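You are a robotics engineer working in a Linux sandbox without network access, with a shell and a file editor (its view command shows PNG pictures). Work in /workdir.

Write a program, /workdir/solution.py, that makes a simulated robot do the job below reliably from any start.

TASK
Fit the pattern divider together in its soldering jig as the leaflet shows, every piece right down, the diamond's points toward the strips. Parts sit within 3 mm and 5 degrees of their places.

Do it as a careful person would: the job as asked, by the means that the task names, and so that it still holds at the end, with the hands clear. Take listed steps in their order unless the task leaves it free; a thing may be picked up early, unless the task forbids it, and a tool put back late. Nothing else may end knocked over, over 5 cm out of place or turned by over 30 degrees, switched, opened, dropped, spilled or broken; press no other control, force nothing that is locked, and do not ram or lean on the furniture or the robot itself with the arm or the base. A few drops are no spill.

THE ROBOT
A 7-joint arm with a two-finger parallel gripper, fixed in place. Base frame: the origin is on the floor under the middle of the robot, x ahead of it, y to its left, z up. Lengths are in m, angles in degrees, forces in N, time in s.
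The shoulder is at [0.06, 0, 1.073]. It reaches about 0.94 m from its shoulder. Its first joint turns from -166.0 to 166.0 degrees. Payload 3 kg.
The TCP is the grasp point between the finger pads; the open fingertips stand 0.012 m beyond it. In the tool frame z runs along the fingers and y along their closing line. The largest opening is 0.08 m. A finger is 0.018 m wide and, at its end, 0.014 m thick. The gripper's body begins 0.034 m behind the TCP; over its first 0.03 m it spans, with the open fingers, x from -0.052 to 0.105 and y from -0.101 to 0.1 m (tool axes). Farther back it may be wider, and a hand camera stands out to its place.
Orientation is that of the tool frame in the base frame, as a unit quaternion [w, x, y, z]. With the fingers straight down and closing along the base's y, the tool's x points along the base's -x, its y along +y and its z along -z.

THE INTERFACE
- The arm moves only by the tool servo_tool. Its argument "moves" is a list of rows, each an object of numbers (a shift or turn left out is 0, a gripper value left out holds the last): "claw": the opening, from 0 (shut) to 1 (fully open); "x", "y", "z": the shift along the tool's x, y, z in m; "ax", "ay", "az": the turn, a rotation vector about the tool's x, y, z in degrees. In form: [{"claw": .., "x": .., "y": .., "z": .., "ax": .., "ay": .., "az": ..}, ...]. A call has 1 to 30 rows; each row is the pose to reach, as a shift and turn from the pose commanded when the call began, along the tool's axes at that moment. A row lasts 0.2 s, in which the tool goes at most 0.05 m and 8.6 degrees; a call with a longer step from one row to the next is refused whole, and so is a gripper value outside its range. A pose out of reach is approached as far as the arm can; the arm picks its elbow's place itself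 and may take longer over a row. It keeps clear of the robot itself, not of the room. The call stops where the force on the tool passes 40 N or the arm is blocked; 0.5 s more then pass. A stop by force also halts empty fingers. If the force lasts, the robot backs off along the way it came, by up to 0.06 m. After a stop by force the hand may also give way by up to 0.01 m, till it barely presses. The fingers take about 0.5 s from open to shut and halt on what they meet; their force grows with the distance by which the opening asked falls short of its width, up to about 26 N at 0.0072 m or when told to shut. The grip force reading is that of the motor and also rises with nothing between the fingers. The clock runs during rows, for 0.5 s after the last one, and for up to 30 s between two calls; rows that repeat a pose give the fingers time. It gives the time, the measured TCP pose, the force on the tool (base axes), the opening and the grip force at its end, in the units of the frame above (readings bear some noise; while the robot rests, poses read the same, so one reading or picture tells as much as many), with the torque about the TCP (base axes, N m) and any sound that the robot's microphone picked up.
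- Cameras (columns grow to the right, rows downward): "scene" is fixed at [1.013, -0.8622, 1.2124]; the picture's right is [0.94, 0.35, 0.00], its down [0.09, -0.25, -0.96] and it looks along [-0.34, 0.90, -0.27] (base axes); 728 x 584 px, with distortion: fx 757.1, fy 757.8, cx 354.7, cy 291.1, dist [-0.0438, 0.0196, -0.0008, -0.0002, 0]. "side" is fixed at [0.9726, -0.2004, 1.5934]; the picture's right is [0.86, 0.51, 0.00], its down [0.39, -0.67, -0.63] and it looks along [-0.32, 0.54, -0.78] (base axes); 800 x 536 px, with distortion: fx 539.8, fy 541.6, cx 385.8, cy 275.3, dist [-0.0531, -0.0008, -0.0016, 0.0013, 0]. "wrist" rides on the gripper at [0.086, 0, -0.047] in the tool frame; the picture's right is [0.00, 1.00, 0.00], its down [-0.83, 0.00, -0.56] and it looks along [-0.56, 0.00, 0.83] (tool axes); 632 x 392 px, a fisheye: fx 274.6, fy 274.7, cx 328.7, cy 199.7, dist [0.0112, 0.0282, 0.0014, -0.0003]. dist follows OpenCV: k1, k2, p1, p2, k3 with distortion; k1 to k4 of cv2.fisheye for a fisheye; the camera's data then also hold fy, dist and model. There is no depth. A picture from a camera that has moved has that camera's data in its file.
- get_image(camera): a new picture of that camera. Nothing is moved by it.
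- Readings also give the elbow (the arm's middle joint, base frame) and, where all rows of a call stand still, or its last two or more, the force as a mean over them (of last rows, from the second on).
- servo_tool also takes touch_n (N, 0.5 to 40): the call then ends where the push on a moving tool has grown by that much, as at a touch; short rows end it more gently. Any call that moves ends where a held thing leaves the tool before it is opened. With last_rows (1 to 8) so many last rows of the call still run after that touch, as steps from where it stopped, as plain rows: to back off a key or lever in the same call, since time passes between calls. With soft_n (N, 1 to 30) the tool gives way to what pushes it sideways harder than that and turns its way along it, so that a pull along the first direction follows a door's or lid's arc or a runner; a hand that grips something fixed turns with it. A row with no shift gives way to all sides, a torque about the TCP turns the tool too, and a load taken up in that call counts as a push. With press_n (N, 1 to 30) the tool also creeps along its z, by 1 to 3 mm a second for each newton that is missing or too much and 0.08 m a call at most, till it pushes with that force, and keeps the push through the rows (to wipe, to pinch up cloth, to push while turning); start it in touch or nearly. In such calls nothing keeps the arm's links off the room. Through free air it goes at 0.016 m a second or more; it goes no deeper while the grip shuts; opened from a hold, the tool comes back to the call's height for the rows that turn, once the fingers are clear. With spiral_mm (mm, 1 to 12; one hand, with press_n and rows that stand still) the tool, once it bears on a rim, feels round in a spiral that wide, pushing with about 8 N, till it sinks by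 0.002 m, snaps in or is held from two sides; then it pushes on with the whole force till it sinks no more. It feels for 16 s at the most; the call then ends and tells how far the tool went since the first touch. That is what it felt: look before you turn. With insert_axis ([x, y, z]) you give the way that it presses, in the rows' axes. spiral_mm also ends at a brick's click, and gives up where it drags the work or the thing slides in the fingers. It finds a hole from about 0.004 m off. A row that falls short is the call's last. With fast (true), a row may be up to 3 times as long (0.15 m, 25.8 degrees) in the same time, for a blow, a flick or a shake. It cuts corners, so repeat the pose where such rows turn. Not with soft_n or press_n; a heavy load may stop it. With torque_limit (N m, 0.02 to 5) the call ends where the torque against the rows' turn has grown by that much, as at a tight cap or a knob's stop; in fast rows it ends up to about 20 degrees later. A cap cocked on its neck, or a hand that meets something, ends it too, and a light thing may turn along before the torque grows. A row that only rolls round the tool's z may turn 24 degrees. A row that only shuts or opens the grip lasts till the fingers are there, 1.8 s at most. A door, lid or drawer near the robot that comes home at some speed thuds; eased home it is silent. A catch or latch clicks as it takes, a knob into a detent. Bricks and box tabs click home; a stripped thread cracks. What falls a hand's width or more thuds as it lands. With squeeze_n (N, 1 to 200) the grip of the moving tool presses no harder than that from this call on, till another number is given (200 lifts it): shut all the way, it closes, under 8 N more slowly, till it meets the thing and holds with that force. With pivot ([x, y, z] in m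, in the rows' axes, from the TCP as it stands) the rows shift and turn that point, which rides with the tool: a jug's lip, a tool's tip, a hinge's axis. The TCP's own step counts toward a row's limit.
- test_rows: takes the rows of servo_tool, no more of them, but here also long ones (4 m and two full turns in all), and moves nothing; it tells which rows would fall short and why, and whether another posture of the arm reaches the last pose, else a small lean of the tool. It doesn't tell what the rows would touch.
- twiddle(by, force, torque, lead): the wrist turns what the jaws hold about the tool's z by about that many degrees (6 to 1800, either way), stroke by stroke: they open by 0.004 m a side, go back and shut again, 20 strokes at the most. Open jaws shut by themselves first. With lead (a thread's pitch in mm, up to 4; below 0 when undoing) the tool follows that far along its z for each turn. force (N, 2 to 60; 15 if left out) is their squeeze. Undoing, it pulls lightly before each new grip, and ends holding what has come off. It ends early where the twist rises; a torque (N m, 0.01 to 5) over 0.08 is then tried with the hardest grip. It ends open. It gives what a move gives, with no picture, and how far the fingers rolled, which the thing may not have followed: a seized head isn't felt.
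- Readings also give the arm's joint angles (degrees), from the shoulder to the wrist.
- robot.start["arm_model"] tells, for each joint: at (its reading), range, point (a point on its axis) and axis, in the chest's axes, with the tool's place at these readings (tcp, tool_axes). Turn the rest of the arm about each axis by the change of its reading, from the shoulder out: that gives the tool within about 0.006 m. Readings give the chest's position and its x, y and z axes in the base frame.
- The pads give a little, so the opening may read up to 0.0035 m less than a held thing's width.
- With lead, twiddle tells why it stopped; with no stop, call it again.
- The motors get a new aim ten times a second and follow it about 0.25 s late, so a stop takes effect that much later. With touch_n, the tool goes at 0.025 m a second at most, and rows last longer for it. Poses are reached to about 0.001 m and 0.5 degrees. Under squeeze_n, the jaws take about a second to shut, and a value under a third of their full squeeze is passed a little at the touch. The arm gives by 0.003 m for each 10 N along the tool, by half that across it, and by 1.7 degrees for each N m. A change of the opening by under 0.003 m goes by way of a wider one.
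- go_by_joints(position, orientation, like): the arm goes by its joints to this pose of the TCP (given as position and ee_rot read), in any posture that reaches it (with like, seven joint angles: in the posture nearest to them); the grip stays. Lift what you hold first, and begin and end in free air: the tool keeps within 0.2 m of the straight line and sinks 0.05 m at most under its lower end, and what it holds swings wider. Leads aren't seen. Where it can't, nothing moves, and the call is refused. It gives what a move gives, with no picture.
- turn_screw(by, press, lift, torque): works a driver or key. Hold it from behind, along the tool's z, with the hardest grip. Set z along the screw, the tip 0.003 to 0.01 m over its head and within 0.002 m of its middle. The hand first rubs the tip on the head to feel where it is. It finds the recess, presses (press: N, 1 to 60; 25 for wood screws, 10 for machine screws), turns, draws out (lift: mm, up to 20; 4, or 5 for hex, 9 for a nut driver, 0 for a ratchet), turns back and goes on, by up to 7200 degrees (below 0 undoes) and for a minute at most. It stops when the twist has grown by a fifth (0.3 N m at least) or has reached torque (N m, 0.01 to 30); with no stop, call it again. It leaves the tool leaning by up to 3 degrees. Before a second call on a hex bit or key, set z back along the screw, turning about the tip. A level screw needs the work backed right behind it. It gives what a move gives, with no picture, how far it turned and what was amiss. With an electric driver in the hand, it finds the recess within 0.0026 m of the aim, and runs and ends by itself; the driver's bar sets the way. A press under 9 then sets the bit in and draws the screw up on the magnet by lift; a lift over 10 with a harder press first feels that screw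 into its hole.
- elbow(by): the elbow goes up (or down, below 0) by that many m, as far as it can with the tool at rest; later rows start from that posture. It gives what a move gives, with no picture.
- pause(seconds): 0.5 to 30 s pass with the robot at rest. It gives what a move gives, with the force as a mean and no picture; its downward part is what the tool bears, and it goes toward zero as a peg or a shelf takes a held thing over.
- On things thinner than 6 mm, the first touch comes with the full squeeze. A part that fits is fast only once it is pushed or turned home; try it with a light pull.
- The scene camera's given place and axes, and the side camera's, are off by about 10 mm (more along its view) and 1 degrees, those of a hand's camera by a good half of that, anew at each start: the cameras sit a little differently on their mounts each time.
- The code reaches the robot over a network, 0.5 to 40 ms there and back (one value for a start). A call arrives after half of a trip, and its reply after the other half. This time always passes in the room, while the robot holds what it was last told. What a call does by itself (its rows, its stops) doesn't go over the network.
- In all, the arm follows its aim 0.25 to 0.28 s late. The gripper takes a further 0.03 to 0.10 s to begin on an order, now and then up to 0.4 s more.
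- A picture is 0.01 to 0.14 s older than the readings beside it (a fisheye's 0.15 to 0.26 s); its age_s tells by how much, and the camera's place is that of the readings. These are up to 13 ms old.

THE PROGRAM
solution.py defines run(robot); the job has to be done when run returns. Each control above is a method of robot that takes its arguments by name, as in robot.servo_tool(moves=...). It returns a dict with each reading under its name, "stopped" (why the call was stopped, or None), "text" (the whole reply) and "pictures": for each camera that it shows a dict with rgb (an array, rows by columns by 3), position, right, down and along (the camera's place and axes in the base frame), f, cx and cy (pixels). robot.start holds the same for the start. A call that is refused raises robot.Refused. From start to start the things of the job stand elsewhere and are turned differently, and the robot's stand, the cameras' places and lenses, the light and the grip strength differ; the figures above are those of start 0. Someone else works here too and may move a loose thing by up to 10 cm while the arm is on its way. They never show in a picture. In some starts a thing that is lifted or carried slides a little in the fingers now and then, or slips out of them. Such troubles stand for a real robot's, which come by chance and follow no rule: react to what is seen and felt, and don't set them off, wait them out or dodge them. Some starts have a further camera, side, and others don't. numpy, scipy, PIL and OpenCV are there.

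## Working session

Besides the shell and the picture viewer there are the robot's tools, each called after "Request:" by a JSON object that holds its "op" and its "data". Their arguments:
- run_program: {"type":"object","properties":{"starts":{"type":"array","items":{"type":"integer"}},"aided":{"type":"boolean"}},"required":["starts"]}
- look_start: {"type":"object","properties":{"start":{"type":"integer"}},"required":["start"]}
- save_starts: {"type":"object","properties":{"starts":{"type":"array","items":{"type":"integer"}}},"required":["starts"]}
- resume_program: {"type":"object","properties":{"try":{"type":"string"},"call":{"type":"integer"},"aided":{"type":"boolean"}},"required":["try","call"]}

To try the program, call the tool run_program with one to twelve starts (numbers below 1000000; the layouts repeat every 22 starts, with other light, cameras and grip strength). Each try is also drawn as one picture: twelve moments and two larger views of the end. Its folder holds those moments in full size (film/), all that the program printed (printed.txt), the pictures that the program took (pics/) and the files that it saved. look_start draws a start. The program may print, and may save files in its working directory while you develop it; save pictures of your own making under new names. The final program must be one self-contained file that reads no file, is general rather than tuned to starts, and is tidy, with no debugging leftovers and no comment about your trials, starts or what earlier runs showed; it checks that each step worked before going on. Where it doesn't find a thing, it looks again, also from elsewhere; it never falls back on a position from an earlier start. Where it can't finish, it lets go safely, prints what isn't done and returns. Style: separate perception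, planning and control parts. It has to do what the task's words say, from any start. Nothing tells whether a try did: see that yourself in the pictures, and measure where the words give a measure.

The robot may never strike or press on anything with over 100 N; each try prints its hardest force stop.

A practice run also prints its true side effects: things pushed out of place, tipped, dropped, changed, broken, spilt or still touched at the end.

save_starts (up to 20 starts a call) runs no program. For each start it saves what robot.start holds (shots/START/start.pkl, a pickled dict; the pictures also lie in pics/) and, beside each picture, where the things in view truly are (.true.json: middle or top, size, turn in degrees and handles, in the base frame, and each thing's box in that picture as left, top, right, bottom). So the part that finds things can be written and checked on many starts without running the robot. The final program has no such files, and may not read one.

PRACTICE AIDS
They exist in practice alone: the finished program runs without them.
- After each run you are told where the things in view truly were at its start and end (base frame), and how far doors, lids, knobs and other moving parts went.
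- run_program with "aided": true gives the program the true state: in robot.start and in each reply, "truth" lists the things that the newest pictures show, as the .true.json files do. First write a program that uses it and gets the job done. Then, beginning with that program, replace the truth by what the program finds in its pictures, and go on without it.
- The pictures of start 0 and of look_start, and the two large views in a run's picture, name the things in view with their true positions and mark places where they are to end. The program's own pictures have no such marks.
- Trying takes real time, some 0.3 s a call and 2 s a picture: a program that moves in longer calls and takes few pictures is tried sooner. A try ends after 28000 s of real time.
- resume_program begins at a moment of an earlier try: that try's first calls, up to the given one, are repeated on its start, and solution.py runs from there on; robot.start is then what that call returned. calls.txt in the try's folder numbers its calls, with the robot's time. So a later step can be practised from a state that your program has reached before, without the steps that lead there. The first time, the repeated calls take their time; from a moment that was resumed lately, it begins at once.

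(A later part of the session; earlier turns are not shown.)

```bash
cd /workdir && cat src/f_control.py src/g_job.py
```

```text
# =============================================================================================
# Control
# =============================================================================================

class Mishap(Exception):
    """A step did not go as it should; the things around a place need a new look."""

    def __init__(self, what, place):
        super().__init__(what)
        self.place = np.array(place)


class Arm:
    """Moves the tool to poses in the base frame, and takes its pictures."""

    def __init__(self, robot):
        self.robot = robot
        self.reach = Reach(robot.start)
        self.mount = Mount()
        self.bias = np.zeros(3)         # of the position readings, against the camera's poses
        self.reply = robot.start

    @property
    def pose(self):
        w, x, y, z = self.reply["ee_rot"]
        return frame(Rotation.from_quat([x, y, z, w]).as_matrix(), self.reply["position"] - self.bias)

    @property
    def place(self):
        return self.pose[:3, 3]

    @property
    def opening(self):
        return self.reply["grip_width"]

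    def rows(self, poses, opening=None):
        rows = []
        for local in invert(self.pose) @ np.array(poses):
            spin = Rotation.from_matrix(local[:3, :3]).as_rotvec(degrees=True)
            rows.append(dict(zip(("x", "y", "z", "ax", "ay", "az"), map(float, (*local[:3, 3], *spin)))))
            if opening is not None:
                rows[-1]["claw"] = float(np.clip(opening / FULL_OPENING, 0, 1))
        return rows

    def move(self, *goals, stride=0.04, opening=None, rest=0, **options):
        """Go straight from goal to goal and rest some rows at the last. Returns why it stopped, or None."""
        poses = [self.pose]
        for goal in goals:
            poses += self.reach.path(poses[-1], goal, stride)
        del poses[0]
        while poses:
            batch, poses = poses[:20], poses[20:]
            batch += [] if poses else batch[-1:] * rest
            self.reply = self.robot.servo_tool(moves=self.rows(batch, opening), **options)
            if self.reply["stopped"]:
                break
        return self.reply["stopped"]

    def feel(self, goal, force, stride=2 * MM):
        """Go slowly toward a goal until the push has grown by a force."""
        return self.move(goal, stride=stride, touch_n=force)

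    def land(self, tool, force, beyond):
        """Feel downward for something hard that is expected at a pose. True if it is met."""
        return bool(self.feel(raised(tool, 4 * MM), force, 4 * MM) or self.feel(raised(tool, -beyond), force, MM))

    def settle(self, goal, tolerance=0.5 * MM, tries=2):
        """Take out what is left of the way to a near goal."""
        for _ in range(tries):
            distance, angle = separation(self.pose, goal)
            if distance < tolerance and angle < 0.4:
                break
            self.move(goal, stride=4 * MM, rest=1, touch_n=8)

    def grip(self, opening, squeeze=FULL_SQUEEZE, **options):
        rows = [{"claw": float(opening / FULL_OPENING)}] * 3
        self.reply = self.robot.servo_tool(moves=rows, squeeze_n=squeeze, **options)

    def look(self):
        self.reply = self.robot.pause(seconds=0.6)
        picture = self.robot.get_image(camera="wrist")["pictures"]["wrist"]
        return View(picture, self.mount, self.pose, self.opening)


@dataclass
class Load:
    """What the fingers hold."""
    shape: Shape
    held: np.ndarray        # its pose in the tool's frame

    def tool(self, pose):
        """Where the tool is when the load has a pose."""
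        return pose @ invert(self.held)


PROBES = [(0, 0), (0, 0)] + [(radius * np.cos(angle), radius * np.sin(angle))
                             for radius, count in ((0.9 * MM, 6), (1.7 * MM, 10), (2.6 * MM, 12))
                             for angle in 2 * np.pi * (np.arange(count) + 0.25) / count]


class Hands:
    """The skills of the job. Each checks its outcome and raises a Mishap if that is amiss."""

    def __init__(self, arm, world, planner):
        self.arm, self.world, self.planner = arm, world, planner
        self.load = None
        self.origin = None      # where the last part was taken

    def check_load(self):
        if self.load and self.arm.opening < 0.6 * MM:
            load, self.load = self.load, None
            raise Mishap(f"the {load.shape.name} is not in the fingers", self.arm.place)

    def go(self, *goals, **options):
        """A move through free air."""
        stopped = self.arm.move(*goals, **options)
        if stopped and "left the tool" in stopped and not self.load:
            stopped = self.arm.move(goals[-1], **options)
        if stopped and self.load:
            self.arm.grip(0)
        self.check_load()
        if stopped:
            raise Mishap(f"the arm was stopped: {stopped}", self.arm.place)

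    def travel(self, goal, opening=None, descend=True):
        """Up, over the things and down to the goal, or only to a safe height above it."""
        load = self.load and self.load.shape.boxes.placed(self.load.held)
        way = self.planner.way(self.arm.pose, goal, max(opening or 0, self.arm.opening), load)
        if way[0][2, 3] > self.arm.place[2] + 4 * MM:
            self.go(way[0], stride=0.012 if load else 0.03)
        self.go(*way[1:], opening=opening, rest=1)
        if descend and way[-1][2, 3] > goal[2, 3] + MM:
            self.go(goal, stride=0.02)

    def look_from(self, tools):
        views = []
        for tool in tools:
            self.travel(tool, None if self.load else FULL_OPENING)
            views.append(self.arm.look())
        return views

    def approach(self, plan):
        """Look at the part from just before its grasp. False if it proves to lie a little otherwise."""
        part, before = plan.part, plan.pick @ shift(z=-APPROACH)
        self.origin = part.place
        self.travel(before, plan.grasp.opening)
        if not self.world.confirm(part, [self.arm.look()]):
            self.world.parts.remove(part)
            raise Mishap(f"the {part.shape.name} is no longer where it was", part.place)
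        distance, angle = separation(before, plan.pick @ shift(z=-APPROACH))
        return distance < 6 * MM and angle < 10

    def take(self, plan):
        arm, part, grasp = self.arm, plan.part, plan.grasp
        pick = plan.pick
        self.go(pick @ shift(z=-0.024), stride=0.015, rest=1)
        arm.feel(pick @ shift(z=-6 * MM), 5, stride=4 * MM)
        flat = part.shape in STRIPS and grasp.width > 5 * MM
        arm.feel(*((pick @ shift(z=2 * MM), 3, MM) if flat else (pick, 5)))
        if separation(arm.pose, pick)[0] > 4 * MM:
            part.misses += 1
            self.withdraw()
            raise Mishap(f"the fingers met something before they were around the {part.shape.name}", part.place)
        step = difference(np.eye(4), invert(arm.pose) @ pick) * (1, 0, 1, 0, 1, 0)
        arm.grip(0, grasp.squeeze, **({"press_n": 2} if flat and arm.reply["stopped"] else {}))
        self.world.parts.remove(part)
        self.load = Load(part.shape, nudge(np.eye(4), step) @ invert(grasp.hold))
        self.check_load()
        if not -4 * MM < arm.opening - grasp.width < 2.2 * MM or self.world.in_jig(part) and self.caught():
            self.let_go()
            part.misses += 1
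            self.world.parts.append(part)
            raise Mishap(f"the fingers closed on something other than the {part.shape.name} as it lay", part.place)

    def caught(self):
        """Whether a small lift meets with more than a part's weight. If so, the lift is undone."""
        start = self.arm.pose
        self.go(raised(start, 5 * MM), stride=2 * MM, rest=3)
        heavy = self.arm.reply["ft_force"][2] < -2.5
        if heavy:
            self.arm.feel(start, 8)
        return heavy

    def withdraw(self):
        self.arm.move(self.arm.pose @ shift(z=-0.035), stride=0.012)

    def let_go(self, gap=8 * MM):
        self.arm.grip(min(self.arm.opening + gap, FULL_OPENING))
        self.load = None
        self.withdraw()

    def inspect(self):
        """See how the load sits in the fingers. Returns the view and the load's boxes in it."""
        load, view = self.load, self.arm.look()
        self.check_load()
        held = self.world.in_hand(load.shape, load.held, view)
        if held is not None:
            step = difference(load.held, held) * (1, 1, 1, 0, 1, 0)
            if load.shape in STRIPS and abs(step[2]) < 4 * MM:
                step *= (0.5, 0, 0, 0, abs(step[4]) > 0.02, 0)
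            load.held = nudge(load.held, step)
        return view, load.shape.boxes.placed(view.tool @ load.held)

    def feel_underside(self, goal, rim):
        """Set a held strip down beside its slots, to learn how far it hangs below the fingers."""
        arm, load = self.arm, self.load
        inward = np.sign(apply(invert(goal), self.world.jig[:3, 3])[1])
        beside = load.tool(goal @ shift(8 * MM, 8 * MM * inward, rim))
        height = max(arm.place[2] - beside[2, 3], 0) + 0.016
        self.go(raised(arm.pose, height + beside[2, 3] - arm.place[2]), raised(beside, height), stride=0.01)
        if arm.land(beside, 3, 8 * MM):
            load.held = nudge(load.held, np.r_[arm.pose[:3, :3].T @ UP * (beside[2, 3] - arm.place[2]), 0, 0, 0])
        self.go(raised(arm.pose, 5 * MM), stride=5 * MM)

    def lower(self, tool, rim, drop, firm):
        """Lower the load past the rim toward the tool's pose. True if it gets there, or to its drop."""
        arm = self.arm
        if not arm.feel(raised(tool, rim + 2.5 * MM), 3, stride=5 * MM):
            arm.settle(raised(tool, rim + 2 * MM))
            if self.load.shape in STRIPS:
                arm.feel(raised(tool, -3 * MM), 4)
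                if arm.place[2] - tool[2, 3] > 1.5 * MM:
                    arm.feel(raised(tool, -3 * MM), 10, stride=1.5 * MM)
            elif not arm.feel(raised(tool, rim - 3.5 * MM), 3 if firm else 1.5, stride=0.5 * MM):
                arm.feel(raised(tool, drop or -3 * MM), 6)
        self.check_load()
        return arm.place[2] - tool[2, 3] < drop + 2.5 * MM

    def insert(self, goal, rim, drop, sight, probes=PROBES[:14]):
        """Put the load in at goal, feeling for the way in, and let it go. False if it stays on the rim."""
        arm, load = self.arm, self.load
        for attempt, offset in enumerate(probes):
            if attempt:
                sight = self.inspect()
            if load.shape in STRIPS and attempt in (2, 8):
                self.feel_underside(goal, rim)
            aim = shift(*self.world.play(load.shape, goal, *sight)) @ goal @ shift(*offset)
            if self.lower(load.tool(aim), rim, drop, attempt > 8):
                self.let_go()
                self.world.parts.append(Part(load.shape, goal, []))
                return True
            self.go(raised(arm.pose, max(load.tool(goal)[2, 3] + rim - arm.place[2], 0) + 6 * MM), stride=5 * MM)
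        return False

    def hover(self, goal, rim):
        self.travel(raised(self.load.tool(goal), rim + 0.02), descend=False)
        return self.inspect()

    def seat(self, plan):
        """Carry the load to its seat and put it in; if that fails, find the jig anew and try for longer."""
        world, shape = self.world, self.load.shape
        seat, rim, drop = invert(world.jig) @ plan.goal, RIM[shape], plan.grasp.drop
        sight = self.hover(plan.goal, rim)
        if world.jig_in_place(*sight) and self.insert(plan.goal, rim, drop, sight, PROBES[:5]):
            return
        if not world.follow_jig(self.look_from(self.planner.circuit(world.jig[:3, 3]))):
            raise Mishap("the jig is no longer where it was", world.jig[:3, 3])
        goal = world.jig @ seat
        if not self.insert(goal, rim, drop, self.hover(goal, rim), PROBES[:14] if shape in STRIPS else PROBES):
            raise Mishap(f"the {shape.name} does not go into its seat", goal[:3, 3])

    def set_down(self, goal, gap=0.014):
        """Lower the load till it touches, about at the goal, and let it go."""
        tool = self.load.tool(goal)
        self.travel(raised(tool, 0.018))
        self.arm.land(tool, 3, 8 * MM)
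        self.check_load()
        self.arm.grip(min(self.arm.opening + gap, FULL_OPENING))
        self.load = None

    def park(self, goal):
        strip = self.load.shape in STRIPS
        if strip and self.arm.opening < 5 * MM:
            upright = self.load.tool(goal)
            goal = raised(upright @ turn("x", 15), 0.02) @ self.load.held
        self.set_down(goal, 0.05 if strip else 0.014)
        self.arm.move(raised(self.arm.pose, 0.04), stride=0.012)

    def erect(self, plan):
        """Tip a flat strip over the rails' ends between the fingers, and close these, which stands it up."""
        arm, shape = self.arm, self.load.shape
        end = min(self.planner.rail_ends(), key=lambda pose: np.linalg.norm((pose - plan.goal)[:3, 3]))
        self.set_down(plan.goal, CAGE - arm.opening)
        yaw = 0 if arm.pose[:3, 0] @ end[:3, 0] < 0 else 180
        tool, outward = end @ shift(0, LAY_INSET, FINGERTIP) @ stance(yaw), -end[:3, 1]
        arm.feel(raised(tool, 6 * MM), 5)
        arm.land(tool, 3, 3 * MM)
        if arm.place[2] < tool[2, 3] + 3 * MM:
            tool[:3, 3] += outward * LAY_INSET + UP * (arm.place[2] + 0.7 * MM - tool[2, 3])
            for beyond in (5.5 * MM, 8 * MM):
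                arm.move(raised(arm.pose, tool[2, 3] - arm.place[2]), shift(*outward * beyond) @ tool,
                         stride=2 * MM, opening=CAGE, rest=3, touch_n=6)
                arm.feel(shift(*-outward * MM) @ tool, 5)
                arm.grip(9 * MM, squeeze=4)
                if arm.opening < 12 * MM:
                    arm.move(shift(*outward * MM + UP * 0.013) @ tool, stride=4 * MM, rest=1)
                    arm.grip(0)
                    break
                arm.grip(CAGE)
        if not 0.7 * MM < arm.opening < 4 * MM:
            self.let_go(max(CAGE - arm.opening, 4 * MM))
            raise Mishap(f"the {shape.name} did not stand up", end[:3, 3])
        standing = end @ shift(0, -MM, PART_HEIGHT / 2) @ turn("z", yaw)
        step = difference(np.eye(4), invert(arm.pose) @ standing @ DOWN) * (1, 0, 1, 0, 1, 0)
        self.load = Load(shape, nudge(np.eye(4), step) @ DOWN)

    def drag(self, stroke):
        """Bear on a part with the fingertips and draw it along."""
        arm, part = self.arm, stroke.part
        self.origin = part.place
        self.travel(raised(stroke.start, 0.035), stroke.opening)
        if not arm.land(stroke.start, 3, 0.012):
            part.misses += 1
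            self.withdraw()
            raise Mishap(f"the {part.shape.name} is not felt where it was seen", part.place)
        end = raised(stroke.end, arm.place[2] - stroke.start[2, 3])
        arm.move(arm.pose, rest=2, press_n=5)
        arm.move(end, stride=max(separation(arm.pose, end)[0] / 19, 3 * MM), rest=2, press_n=5)
        self.withdraw()

    def press_home(self, part, seat):
        """Push a part that stands a little high in its seat right down."""
        arm, shape = self.arm, part.shape
        level = seat[2, 3] + shape.skin[:, 2].max()
        for tool in self.planner.pressing(part):
            self.travel(raised(tool, 0.025), 0.0)
            arm.land(tool, 12, hand_boxes(0.0).placed(tool).bottom() - level + 6 * MM)
            height = hand_boxes(0.0).placed(arm.pose).bottom() - level
            self.withdraw()
            if height > 2 * MM:
                part.misses += 1
                raise Mishap(f"the {shape.name} does not go right down", part.place)
        part.pose, part.views, part.presses = seat, [], part.presses + 1


# =============================================================================================
# The job
# =============================================================================================

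BENCH_HEIGHT = 0.75         # a usual one, only for the first look
MAX_STEPS, MAX_MISHAPS, MAX_DEAD_ENDS = 90, 18, 4


class Stuck(Exception):
    """The job cannot go on."""


class Job:
    def __init__(self, robot):
        self.robot, self.arm, self.world = robot, Arm(robot), World()
        self.planner = Planner(self.arm.reach, self.world)
        self.hands = Hands(self.arm, self.world, self.planner)
        self.dead_ends = 0      # how often in a row no next step was found

    def likely_places(self):
        """Where the first pictures suggest the jig, then places all along the arm's front."""
        shoulder = self.arm.reach.shoulder
        views = [View(picture, tool=self.arm.pose if name == "wrist" else None, opening=self.arm.opening)
                 for name, picture in self.robot.start["pictures"].items()]
        places = dark_squares(views, plan_grid(shoulder, 1.05, 8 * MM, BENCH_HEIGHT + JIG_FLOOR))
        places = [place for place in places if 0.3 < np.linalg.norm((place - shoulder)[:2]) < 0.9][:2]
        ahead = np.array([0.6, 0, BENCH_HEIGHT + JIG_FLOOR - shoulder[2]])
        return places + [shoulder + turn("z", bearing)[:3, :3] @ ahead for bearing in (0, 35, -35, 70, -70)]

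    def locate_jig(self):
        """Look from high up until the jig is found. Returns those views and the marks in them."""
        planner = self.planner
        for place in self.likely_places():
            views = self.hands.look_from([planner.outlook(planner.beside(place, 0, -0.04), 0.36, 0, 18)])
            for square in dark_squares(views, plan_grid(place, 0.45, 8 * MM, place[2]))[:1]:
                views += self.hands.look_from(
                    planner.outlook(planner.beside(square, side * 0.22, -0.08), 0.32, side * 20, 20)
                    for side in (1, -1))
                marks = calibrate_mount(views, square)
                middle = floor_level(marks, square)
                middle = next(iter(dark_squares(views, plan_grid(middle, 0.3, 6 * MM, middle[2]))), middle)
                fit = find_jig(views, middle)
                if fit.score > 0.4:
                    self.world.jig = fit.pose
                    return views, marks
        raise Stuck("the jig was not found")

    def survey(self):
        """Find the jig, calibrate the hand camera on it, and find the parts on both sides of it."""
        world, planner, hands = self.world, self.planner, self.hands
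        views, marks = self.locate_jig()
        world.note_clutter(marks)
        middle = apply(world.jig, JIG_FLOOR * UP)
        sides = [planner.beside(middle, side * 0.27, -0.03) for side in (-1, 1)]
        views += hands.look_from(planner.outlook(sides[0], 0.24, swing) for swing in (-65, 55))
        views += hands.look_from(planner.outlook(middle, 0.2, *attitude) for attitude in (
            (170, -5, 0), (90, 0, -25), (0, -12, 0), (0, 38, 0), (-80, 0, 25)))
        views += hands.look_from(planner.outlook(sides[1], 0.24, swing) for swing in (-55, 65))
        marks = calibrate_mount(views, middle)
        self.arm.bias = reading_bias(views)
        for view in views:
            view.tool = shift(*-self.arm.bias) @ view.tool
        middle = floor_level(marks, middle)
        fit = find_jig(nearest_views(views, middle, 7), middle)
        world.jig, world.quality, world.first_views = fit.pose, fit.score, views
        balance_colours(views, world.jig)
        for place in sides:
            world.update(views, place, 0.22)
        self.search()
        world.note_clutter(marks)

    def review(self, place):
        """Look at a place from several sides, and bring what is known of it up to date."""
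        world = self.world
        views = self.hands.look_from(self.planner.circuit(np.r_[place[:2], world.ground + 0.015]))
        if np.linalg.norm((place - world.jig[:3, 3])[:2]) < 0.13:
            world.follow_jig(views)
        world.follow_racks(views)
        world.update(views, place)

    def search(self, *places):
        """Look for missing parts: at the given places first, then all over the bench within reach."""
        middle = self.world.jig[:3, 3]
        around = [self.planner.beside(middle, left, out) for out in (0, -0.16) for left in (0, -0.25, 0.25, -0.42, 0.42)]
        for place in [*places, *around]:
            if self.world.missing():
                self.review(place)
        self.world.vain_searches = self.world.vain_searches + 1 if self.world.missing() else 0

    def adjust(self, part, seat):
        """Bring a part that is in its seat right down, or else turn it as it should be."""
        askew = part.shape is DIAMOND and misfit(DIAMOND, part.pose, seat)[1] < 2 * MM
        stroke = askew and self.planner.steering(part, seat)
        if stroke:
            self.hands.drag(stroke)
            self.world.parts.remove(part)
            self.search(seat[:3, 3])
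        else:
            self.hands.press_home(part, seat)

    def advance(self, shape):
        """One step toward having all parts of a shape in their seats."""
        world, hands = self.world, self.hands
        for part in world.parts:
            seat = world.seat_under(part)
            if part.shape is shape and seat is not None and not world.is_home(part):
                return self.adjust(part, seat)
        for _ in range(3):
            plan = self.planner.next_plan(shape)
            self.dead_ends = 0 if plan else self.dead_ends + 1
            if self.dead_ends > MAX_DEAD_ENDS:
                raise Stuck(f"there is no way to take a {shape.name} to its seat")
            if plan is None:
                places = [part.place for part in world.loose() if part.shape is shape]
                raise Mishap(f"no {shape.name} was found that the hand can take", [*places, world.jig[:3, 3]][0])
            if isinstance(plan, Stroke):
                hands.drag(plan)
                world.parts.remove(plan.part)
                return self.search(plan.goal[:3, 3])
            if hands.approach(plan):
                break
        hands.take(plan)
        if plan.purpose == "park":
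            hands.park(plan.goal)
            return self.search(plan.goal[:3, 3])
        if plan.purpose == "erect":
            hands.erect(plan)
            plan = self.planner.onward(hands.load.shape, hands.load.held, self.arm.place)
            if plan is None:
                raise Mishap(f"the {shape.name} cannot reach a seat as it is held", self.arm.place)
        return hands.seat(plan)

    def free_hand(self):
        """Put down what the fingers still hold, a pinched strip in a rack's slot. Returns where."""
        hands, load = self.hands, self.hands.load
        pinched = load.shape in STRIPS and self.arm.opening < 5 * MM
        goal = self.planner.free_slot(load.shape, load.held, hands.origin) if pinched else None
        if goal is None or not hands.insert(goal, RAIL_HEIGHT, 0.0, hands.hover(goal, RAIL_HEIGHT)):
            goal = self.planner.refuge(load.shape, load.held, self.arm.pose, self.arm.opening + 0.014, hands.origin)
            hands.park(goal)
        return goal[:3, 3]

    def recover(self, mishap):
        places = [self.free_hand()] if self.hands.load else []
        self.review(mishap.place)
        self.search(*places, *[] if self.hands.origin is None else [self.hands.origin])

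    def assemble(self):
        """Work through the leaflet's steps, and look over the jig after each."""
        world, mishaps, mishap, stage = self.world, 0, None, LONG_STRIP
        for _ in range(MAX_STEPS):
            try:
                if mishap:
                    self.recover(mishap)
                    mishap = None
                shape = next((shape for shape in SEATS if world.open_seats(shape)), None)
                if shape is not stage:
                    self.review(world.jig[:3, 3])
                    self.search()
                    stage = next((shape for shape in SEATS if world.open_seats(shape)), None)
                elif shape is None:
                    return
                else:
                    self.advance(shape)
            except Mishap as trouble:
                print(f"Mishap: {trouble}.")
                mishap, mishaps = trouble, mishaps + 1
                if mishaps > MAX_MISHAPS:
                    break
        raise Stuck("too many steps went wrong")

    def finish(self):
        """Leave with empty, open fingers well above the work."""
        try:
            if self.hands.load:
                self.free_hand()
        except Mishap:
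            if self.hands.load:
                self.arm.feel(raised(self.arm.pose, -0.12), 3, stride=5 * MM)
                self.hands.let_go()
        if self.world.jig is not None:
            self.arm.move(raised(self.arm.pose, max(self.world.ground + 0.2 - self.arm.place[2], 0)))
            self.arm.grip(FULL_OPENING)


def run(robot):
    job = Job(robot)
    try:
        job.survey()
        job.assemble()
        print("The divider is fitted together.")
    except (Stuck, Mishap, robot.Refused) as reason:
        print(f"Stopped: {reason}.")
        for shape, seats in SEATS.items():
            count = len(seats if job.world.jig is None else job.world.open_seats(shape))
            if count:
                print(f"Not fitted: {count} of {len(seats)} {shape.name} pieces.")
    job.finish()
```

```bash
cd /workdir && cat src/d3_world.py; cat xd.py xi.py mkres.py lg.sh t29.py
```

```text
@dataclass(eq=False)
class Part:
    shape: Shape
    pose: np.ndarray
    views: list             # the pictures that show it in this pose
    presses: int = 0        # how often it has been pressed and felt to be right down in its seat
    misses: int = 0         # how often it could not be taken from here

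    @property
    def place(self):
        return self.pose[:3, 3]

    @property
    def points(self):
        return apply(self.pose, self.shape.skin)


def lean_of(shape, pose):
    """Degrees by which a shape is off upright; a tube stands on either end."""
    return min(tilt(pose), 180 - tilt(pose)) if shape in TUBES else tilt(pose)


def misfit(shape, pose, seat):
    """How far a part is from a seat: sideways (m), upward (m), in its lean and its turn (degrees)."""
    local = invert(seat) @ pose
    height = apply(local, shape.skin)[:, 2].max() - shape.skin[:, 2].max()
    angle = 0.0 if shape is RING else abs(wrap(heading(local[:3, 0]), 90 if shape is DIAMOND else 180))
    return np.hypot(*local[:2, 3]), height, lean_of(shape, local), angle


class World:
    """Where the things are, as far as the pictures have shown."""

    def __init__(self):
        self.jig = None
        self.racks = {}                     # by the shape of their strips
        self.parts = []
        self.clutter = np.zeros((0, 3))     # points on other things that stand up from the bench
        self.first_views = []               # from before anything was moved
        self.quality = 1.0                  # the jig's score: what a right fit reaches with this camera
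        self.vain_searches = 0              # after each, a fainter sight of a fallen strip will do

    @property
    def ground(self):
        return self.jig[2, 3]

    def things(self, but=()):
        """The shapes and poses of all that is known, but for the given parts, JIG or RACK."""
        fixed = [(JIG, self.jig)] if self.jig is not None else []
        fixed += [(RACK, rack) for rack in self.racks.values()]
        return ([thing for thing in fixed if thing[0] not in but]
                + [(part.shape, part.pose) for part in self.parts if part not in but])

    def boxes(self, *but):
        return Boxes.union(shape.boxes.placed(pose) for shape, pose in self.things(but))

    def points(self, *but):
        return np.concatenate([self.clutter] + [apply(pose, shape.skin) for shape, pose in self.things(but)])

    def missing(self):
        """The shapes of which not all parts are known."""
        return [shape for shape in SEATS if sum(part.shape is shape for part in self.parts) < len(SEATS[shape])]

    def loose(self):
        return [part for part in self.parts if self.seat_under(part) is None]

    def in_jig(self, part):
        return bool(np.all(np.abs(apply(invert(self.jig), part.points)[:, :2]) < 0.1, axis=1).any())

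    def seat_under(self, part):
        """The seat that a part is in, though perhaps not right down."""
        for seat in SEATS[part.shape]:
            aside, height, lean, angle = misfit(part.shape, part.pose, self.jig @ seat)
            within = height < 0.6 * RIM[part.shape] and (angle < 12 or part.shape is DIAMOND)
            if within and aside < 6 * MM and lean < 18:
                return self.jig @ seat
        return None

    def is_home(self, part):
        """Whether a part is right down in a seat and turned as it should be."""
        seat = self.seat_under(part)
        if seat is None:
            return False
        _, height, _, angle = misfit(part.shape, part.pose, seat)
        return height < 2 * MM and angle < 2.5 + part.presses / 2

    def open_seats(self, shape):
        """The seats of a shape that lack a part which is home."""
        home = [part.place for part in self.parts if part.shape is shape and self.is_home(part)]
        seats = [self.jig @ seat for seat in SEATS[shape]]
        return [seat for seat in seats if all(np.linalg.norm(seat[:3, 3] - place) > 0.02 for place in home)]

    def slot_under(self, part):
        """The rack's slot in which a strip stands."""
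        for slot in [slot for rack in self.racks.values() for slot in rack_slots(rack) if part.shape in STRIPS]:
            aside, height, lean, angle = misfit(part.shape, part.pose, slot)
            if aside < 4 * MM and abs(height) < 2.5 * MM and lean < 18 and angle < 2:
                return slot
        return None

    def convincing(self, fit, score=0.72, detail=0.58, colour=0.25):
        return (fit.score > score * self.quality and fit.detail > detail * self.quality
                and fit.colour >= colour and fit.seen > 60)

    def confirm(self, part, views):
        """Check a part against new views and refine its pose. False if it is no longer there."""
        shape, others = part.shape, self.boxes(part)
        fit = fit_edges(shape, part.pose, views, others, NEAR, (7, 3))
        if not self.convincing(fit, 0.6, 0.4, 0):
            return False
        if len(views) == 1 and separation(fit.pose, part.pose)[0] < 2.5 * MM:
            views = (views + part.views)[:5]
        fit = fit_edges(shape, fit.pose, views, others, FREE if len(views) > 1 else NEAR, (4, 3))
        berth = self.slot_under(part) if self.seat_under(part) is None else self.seat_under(part)
        if berth is not None:
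            nearest = min(variants(shape, berth), key=lambda pose: separation(pose, part.pose)[1])
            if shape in TUBES:
                nearest = nearest @ turn("z", heading((invert(nearest) @ fit.pose)[:3, 0]))
            down = fit_edges(shape, nearest, views, others, STANDING if shape in TUBES else SLOTTED, (5, 3))
            if down.score > fit.score - 0.08 * self.quality * (1 + part.presses):
                fit = down
        part.pose, part.views = fit.pose, views
        return self.convincing(fit, 0.68, 0.45, 0)

    def move_jig(self, pose):
        """The jig takes the parts in it along."""
        for part in filter(self.in_jig, self.parts):
            part.pose, part.views = pose @ invert(self.jig) @ part.pose, []
        self.jig = pose

    def jig_in_place(self, view, held):
        """Whether one view shows the jig where it is thought to be."""
        fit = fit_edges(JIG, self.jig, [view], Boxes.union([self.boxes(JIG), held]), FLAT, (10, 5, 3))
        distance, angle = separation(fit.pose, self.jig)
        return fit.score > 0.75 * self.quality and distance < 1.6 * MM and angle < 0.8

    def follow_jig(self, views):
        """Find the jig anew in several views. False if they do not show it."""
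        others, floor = self.boxes(JIG), apply(self.jig, JIG_FLOOR * UP)
        fit = fit_edges(JIG, self.jig, views, others, FLAT, (5, 3))
        if fit.score < 0.9 * self.quality:
            pose = min(variants(JIG, find_jig(views, floor, None, SLIDING).pose),
                       key=lambda variant: separation(variant, self.jig)[1])
            rival = fit_edges(JIG, pose, views, others.placed(pose @ invert(self.jig)), FLAT, (5, 3))
            fit = rival if rival.score > fit.score + 0.05 else fit
        distance, angle = separation(fit.pose, self.jig)
        if fit.score > 0.7 * self.quality and (distance > MM or angle > 0.5):
            self.move_jig(fit.pose)
        return fit.score > 0.7 * self.quality

    def follow_racks(self, views):
        """Correct the racks' poses, should the board have been shifted."""
        for shape, rack in self.racks.items():
            near, others = nearest_views(views, rack[:3, 3]), self.boxes(RACK)
            if len(near) > 2 and np.linalg.norm(near[2].eye - rack[:3, 3]) < 0.3:
                fit = fit_edges(RACK, rack, near, others, FLAT, (5, 3))
                if not self.convincing(fit, 0.86, 0.8, 0):
                    starts = [rack @ shift(x * MM, y * MM) for x in (-7, 0, 7) for y in range(-21, 22, 7)]
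                    fit = max((fit_edges(RACK, start, near, others, FLAT, (5, 3)) for start in starts),
                              key=lambda fit: fit.score)
                if self.convincing(fit, 0.86, 0.8, 0):
                    self.racks[shape] = fit.pose

    def play(self, shape, seat, view, held):
        """How far the strips that guide a tube or the handle stand off from a seat, at their tops."""
        offset = np.zeros(3)
        for strip in self.parts if shape not in STRIPS else ():
            home = self.seat_under(strip)
            if strip.shape in STRIPS and home is not None:
                along, across, _ = apply(invert(home), seat[:3, 3])
                span = GRID[3] if shape is HANDLE and strip.shape is LONG_STRIP else GRID[2]
                if abs(abs(across) - span * MM) < 5 * MM:
                    fit = fit_edges(strip.shape, home, [view], Boxes.union([self.boxes(strip), held]), SLOTTED, (4, 3))
                    top = apply(invert(home) @ fit.pose, (along, 0, PART_HEIGHT / 2))
                    offset += home[:3, 1] * np.clip(top[1], -2.5 * MM, 2.5 * MM) / 2
        return offset

    def adopt(self, fits, views):
        """Take the best convincing fits for missing parts, where nothing else is."""
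        for fit in sorted(filter(self.convincing, fits), key=lambda fit: -fit.merit):
            part = Part(fit.shape, fit.pose, nearest_views(views, fit.pose[:3, 3]))
            shared = cKDTree(self.points(JIG)).query(part.points)[0] < 3.5 * MM
            gap, height = self.boxes().distance(part.points, 0.01), part.points[:, 2].min() - self.ground
            stable = fit.shape not in STRIPS or abs(tilt(fit.pose) - 90) < 25
            rests = gap > -4 * MM and height > -14 * MM and (gap < 5 * MM or stable and height < 5 * MM)
            if fit.shape in self.missing() and fit.witnesses > 1 and shared.mean() < 0.45 and rests:
                self.parts.append(part)

    def find_strips(self, shape, views, ground, half_size):
        """Look in the rack's slots, then everywhere else."""
        if shape not in self.racks:
            strips = [fit for fit in strip_parts(shape, views, ground, half_size, self.things())
                      if self.convincing(fit) and tilt(fit.pose) < 20
                      and abs(fit.pose[2, 3] - PART_HEIGHT / 2 - self.ground) < 4 * MM]
            strips = sorted(strips, key=lambda fit: -fit.merit)[:2]
            merit, rack = max((find_rack(strip, views, ground, self.boxes()) for strip in strips),
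                              key=lambda pair: pair[0], default=(0, None))
            if merit < 0.25 * self.quality ** 2:
                return
            self.racks[shape] = rack
        for slot in rack_slots(self.racks[shape]):
            near = nearest_views(views, slot[:3, 3], 5)
            if all(np.linalg.norm(part.place - slot[:3, 3]) > 6 * MM for part in self.parts):
                self.adopt([fit_edges(shape, slot, near, self.boxes(), SLOTTED, (5, 3))], near)
        if shape in self.missing():
            earlier = [view for view in self.first_views if view not in views]
            bars = 0.95 - 0.11 * self.vain_searches, 0.85 - 0.13 * self.vain_searches
            self.adopt([fit for fit in strip_parts(shape, views, ground, half_size, self.things(), earlier)
                        if self.convincing(fit, *bars) and fit.seen > 400], views)

    def update(self, views, middle, half_size=0.2):
        """Check the known parts around middle against new views, and look there for missing ones."""
        ground = np.r_[middle[:2], self.ground]
        for part in list(self.parts):
            near = [view for view in nearest_views(views, part.place) if view not in part.views]
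            if len(near) > 1 and np.linalg.norm(part.place - ground) < 0.7 * half_size:
                if not self.confirm(part, near):
                    self.parts.remove(part)
        for shapes in ([HANDLE], TUBES):
            wanted = [shape for shape in shapes if shape in self.missing()]
            if wanted:
                colour = wanted[0].colour
                known = Boxes.union(shape.boxes.placed(pose) for shape, pose in self.things() if shape.colour == colour)
                fresh = [view.discounting(colour, known) for view in views]
                self.adopt(coloured_parts(wanted, fresh, ground, half_size + 0.05, self.boxes()), views)
        for shape in STRIPS:
            if shape in self.missing():
                self.find_strips(shape, views, ground, half_size)

    def note_clutter(self, marks):
        """Keep those marks as obstacles that stand clear of the ground and of the known things."""
        self.clutter = np.zeros((0, 3))
        apart = cKDTree(self.points()[:, :2]).query(marks[:, :2])[0] > 0.025
        self.clutter = marks[apart & (marks[:, 2] > self.ground + (0.015 if self.parts else 0.07))]

    def in_hand(self, shape, held, view):
        """A held part's pose in the tool's frame, after any slide. None if the view does not show it."""
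        pose = view.tool @ held
        for pitches in ((0,), (-24, -12, 12, 24)):
            starts = [raised(view.tool @ turn("y", pitch) @ held, -drop * MM)
                      for pitch in pitches for drop in (0, 3, 6, 9, 12, 15)]
            fits = [fit_edges(shape, start, [view], None, PINCHED, (10, 5, 3)) for start in starts]
            fit = max(fits, key=lambda fit: fit.score - 2 * separation(fit.pose, pose)[0])
            if fit.score > 0.7 * self.quality:
                return invert(view.tool) @ fit.pose
        return None

# ---- development harness ----
import pickle,time,traceback
np.set_printoptions(suppress=True,linewidth=200,precision=1)
class Spy:
    def __init__(s,r): s.r=r; s.start=r.start; s.Refused=r.Refused; s.log=[]; s.label=''; s.f=open('log.txt','w'); s.snaps=[]
    def __getattr__(s,n):
        def call(**k):
            o=getattr(s.r,n)(**k); s.log.append((s.label,n,k,o)); return o
        return call
    def say(s,*a): print(len(s.log),*a,file=s.f,flush=True)
def instrument(spy):
    def wrapm(cls,name,after=None,label=False):
        f=getattr(cls,name)
        def g(self,*a,**k):
            old=spy.label
            if label: spy.label=name
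            t=time.process_time()
            try: r=f(self,*a,**k)
            except Mishap as e:
                if not getattr(e,'told',0): spy.say('MISHAP in',name,e,e.place*1000); e.told=1
                raise
            finally: spy.label=old
            if after:
                o=after(self,r,time.process_time()-t,*a,**k)
                if o is not None: spy.say(name,*o)
            return r
        setattr(cls,name,g)
    mm=lambda p:np.round(np.asarray(p)*1000,1)
    def pl(self,r,t,shape):
        if r is None: return ('None',shape.name)
        if isinstance(r,Stroke): return ('stroke',r.part.shape.name,mm(r.part.place),'tilt %.0f'%tilt(r.part.pose),'by',mm((r.end-r.start)[:3,3]),'lean %.0f'%tilt(r.start@DOWN),'%.1fs'%t)
        g=r.grasp; return (r.purpose,r.part.shape.name,mm(r.part.place),'tilt %.0f'%tilt(r.part.pose),'cost %.1f'%r.cost,'hold',mm(g.hold[:3,3]),'lean %.0f roll %.0f'%(tilt(g.hold@DOWN),g.roll),'j7 %.0f'%self.reach.roll(r.pick),'%.1fs'%t)
    wrapm(Planner,'next_plan',pl)
    cv=World.convincing
    def conv(self,fit,*a):
        self.lastfit=fit; return cv(self,fit,*a)
    World.convincing=conv
    def cf(self,r,t,part,views):
        f=self.lastfit; seat=self.seat_under(part)
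        if r and len(views)>1 and f.score>.8*self.quality and (seat is None or self.is_home(part)): return None
        return (r,part.shape.name,mm(part.place),'%.2f %.2f %.2f %.0f'%(f.score/self.quality,f.detail/self.quality,f.colour,f.seen),'' if seat is None else np.array(misfit(part.shape,part.pose,seat))*(1000,1000,1,1))
    wrapm(World,'confirm',cf)
    ad=World.adopt
    def adopt(self,fits,views):
        n=len(self.parts); ad(self,fits,views)
        if self.first_views is not views and len(self.clutter) and getattr(self,'begun',0):
            for p in self.parts[n:]:
                f=[f for f in fits if f.pose is p.pose][0]; spy.say('adopt',p.shape.name,mm(p.place),'tilt %.0f'%tilt(p.pose),'%.2f %.2f %.2f'%(f.score/self.quality,f.detail/self.quality,f.colour))
    World.adopt=adopt
    lk=Arm.look
    def look(self):
        v=lk(self); v.i=len(spy.log); spy.mount=self.mount; return v
    Arm.look=look
    def snap(w,what,**k):
        spy.snaps.append(dict(what=what,call=len(spy.log),jig=w.jig,racks={k.name:v for k,v in w.racks.items()},parts=[(p.shape.name,p.pose,[v.i for v in p.views],p.presses,p.misses) for p in w.parts],clutter=w.clutter,quality=w.quality,first=[v.i for v in w.first_views],error=spy.mount.error,grey=spy.mount.grey,**k))
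    up=World.update
    def update(self,views,middle,half=.2):
        snap(self,'update',views=[v.i for v in views],middle=middle,half=half); return up(self,views,middle,half)
    World.update=update
    npl=Planner.next_plan
    def next_plan(self,shape):
        snap(self.world,'plan',shape=shape.name); return npl(self,shape)
    Planner.next_plan=next_plan
    def upd(self,r,t,views,middle,half=.2):
        return (mm(middle),'missing',[s.name for s in self.missing()],'%.1fs'%t)
    wrapm(World,'update',upd)
    wrapm(World,'in_hand',lambda s,r,t,sh,held,v:(None,) if r is None else (difference(held,r)*np.repeat((1000,57.3),3),))
    wrapm(World,'play',lambda s,r,t,*a:(mm(r),) if r.any() else None)
    wrapm(World,'follow_jig',lambda s,r,t,*a:None if r else (r,))
    wrapm(World,'jig_in_place',lambda s,r,t,*a:None if r else (r,))
    wrapm(Planner,'steering',lambda s,r,t,p,seat:(r is not None,np.array(misfit(p.shape,p.pose,seat))*(1000,1000,1,1)))
    wrapm(World,'move_jig',lambda s,r,t,p:(mm(p[:3,3]),heading(p[:3,0])))
    def fe(self,r,t,goal,force,stride=0):
        if spy.label in('insert','press_home','erect','feel_underside','set_down','drag') and (r or force>2) and stride not in(5*MM,4*MM) or (r and spy.label): return (spy.label,force,'T' if r else '-',mm(self.place-goal[:3,3]),np.array(self.reply['ft_force']),np.array(self.reply['moment'])*100)
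    wrapm(Arm,'feel',fe)
    for n in 'approach take inspect insert feel_underside seat set_down park erect press_home look_from let_go drag'.split():
        wrapm(Hands,n,(lambda s,r,t,p:('w',mm(s.arm.opening))) if n=='take' else None,True)
    def sv(self,r,t):
        w=self.world; w.begun=1; spy.bias=self.arm.bias
        return ('q %.2f'%w.quality,'jig',mm(w.jig[:3,3]),'%.1f'%heading(w.jig[:3,0]),'bias',mm(self.arm.bias),'mount',difference(np.eye(4),self.arm.mount.error)*np.repeat((1000,57.3),3),'clutter',len(w.clutter),mm(w.clutter[:,2].max(initial=0)),'%.0fs'%t)
    wrapm(Job,'survey',sv)
_run=run
def run(robot):
    spy=Spy(robot); instrument(spy)
    try: _run(spy)
    except Exception: spy.say(traceback.format_exc()); raise
    finally: pickle.dump((spy.log,spy.snaps,getattr(spy,'bias',None),{k:v for k,v in robot.start.items() if k!='pictures'}),open('log.pkl','wb'))

# ---- injected drops (practice only) ----
SALT,CHANCE,AGAIN,MOST=3,{'long strip':0,'cross strip':.15,'ring':.75,'diamond':1,'handle':1},.4,8
MAX_MISHAPS=24
_hover=Hands.hover; _state={}
def hover(self,goal,rim):
    arm=self.arm; spy=arm.robot
    rng=_state.setdefault('rng',np.random.default_rng(int(abs(sum(spy.start['position']))*1e4)+int(abs(self.world.jig[0,3])*1e3)+SALT))
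    key=self.load.shape.name+str(len(self.world.open_seats(self.load.shape)))
    if spy.label=='seat' and _state.get('n',0)<MOST and _state.get('load') is not self.load and rng.random()<CHANCE[self.load.shape.name]*(AGAIN if _state.get('last')==key else 1):
        _state['n']=_state.get('n',0)+1; _state['last']=key
        way=self.planner.way(arm.pose,raised(self.load.tool(goal),rim+.02),arm.opening,self.load.shape.boxes.placed(self.load.held))
        self.go(way[0],stride=.012); k=int(rng.integers(len(way)//3+1,len(way)+1)); way=way[1:]+way[-1:]*3
        poses=[arm.pose]
        for g in way: poses+=arm.reach.path(poses[-1],g,.04)
        rows=arm.rows(poses[1:])[:min(k+4,30)]; k=min(k,len(rows)-3)
        for i,r in enumerate(rows[k-1:]): r['claw']=float((arm.opening+.008)/.08) if i<2 else 0.
        spy.say('INJECT',self.load.shape.name,k,len(way)-3,np.round(poses[k][:3,3]*1000))
        arm.reply=spy.servo_tool(moves=rows); arm.grip(0); self.check_load()
    _state['load']=self.load
    return _hover(self,goal,rim)
Hands.hover=hover
_grip=Arm.grip
def grip(self,opening,squeeze=FULL_SQUEEZE,**k):
    _grip(self,opening,squeeze,**k)
    if self.robot.label=='erect': self.robot.say('   erect grip',round(opening*1000,1),'->',round(self.opening*1000,1),np.array(self.reply['ft_force']))
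Arm.grip=grip
# usage: mkres.py RUN CALL  -> solution.py that resumes with the world snapshot at/before CALL
from dev import *
import sys,base64,zlib
R=Run(sys.argv[1]); n=R.snap(int(sys.argv[2]),sys.argv[3] if len(sys.argv)>3 else None)
pics={}
for i in map(abs,n['first']):
    v=R.base.V[i]; p=dict(R.base.log[i-1][3]['pictures']['wrist']); p['rgb']=cv2.imencode('.jpg',v.rgb,[cv2.IMWRITE_JPEG_QUALITY,93])[1].tobytes(); pics[i]=(p,v.tool,v.opening)
d=dict(n=n,bias=R.bias,pics=pics,start={k:R.start[k] for k in('arm_model','chest position','chest axes')})
blob=base64.b85encode(zlib.compress(pickle.dumps(d))).decode()
open('xr.py','w').write('''
import base64,zlib
RES=pickle.loads(zlib.decompress(base64.b85decode(%r)))
_ri=Reach.__init__
Reach.__init__=lambda s,start:_ri(s,RES['start'])
def _survey(self):
    n,w=RES['n'],self.world; N={s.name:s for s in(JIG,RACK,*SEATS)}
    self.arm.bias=RES['bias']; self.arm.mount.error,self.arm.mount.grey=n['error'],n['grey']
    w.jig,w.racks,w.clutter,w.quality=n['jig'],{N[k]:v for k,v in n['racks'].items()},n['clutter'],n['quality']
    w.parts=[Part(N[a],b,[]) for a,b,c,d,e in n['parts']]
    for i,(p,tool,op) in RES['pics'].items():
        p['rgb']=cv2.imdecode(np.frombuffer(p['rgb'],'u1'),1); v=View(p,self.arm.mount,tool,op); v.i=-i; w.first_views.append(v)
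    self.arm.reply=self.robot.pause(seconds=.5); self.arm.look()
Job.survey=_survey
'''%blob)
print('snapshot at',n['call'],n['what'],[(a,mm(b[:3,3]).tolist()) for a,b,*_ in n['parts']],len(blob))
#!/bin/bash
# compact log: drops routine lines
grep -v -E "feel insert|confirm True|in_hand \[|take w|play|missing \[\] " runs/$1/log.txt | awk '{k=$2$3$4; if(k==p && ($3=="None"||$2=="MISHAP")) next; p=k; print}' | cut -c1-${2:-170}
from dev import *
import sys
R=Run(sys.argv[1])
for call in map(int,sys.argv[2:]):
    n=R.snap(call,'plan'); w=R.world(n); P=R.planner(w); t=time.time(); r=P.next_plan(NAMES[n['shape']])
    if isinstance(r,Stroke): print(call,'stroke',mm(r.part.place),mm(r.start[:3,3]),mm((r.end-r.start)[:3,3]),round(tilt(r.start@DOWN)),round(time.time()-t,1))
    else: print(call,r and (r.purpose,r.part.shape.name,mm(r.part.place),mm(r.goal[:3,3]),round(r.cost,1),mm(r.grasp.hold[:3,3]),round(tilt(r.pick@DOWN)),round(P.reach.roll(r.pick))),round(time.time()-t,1))
```

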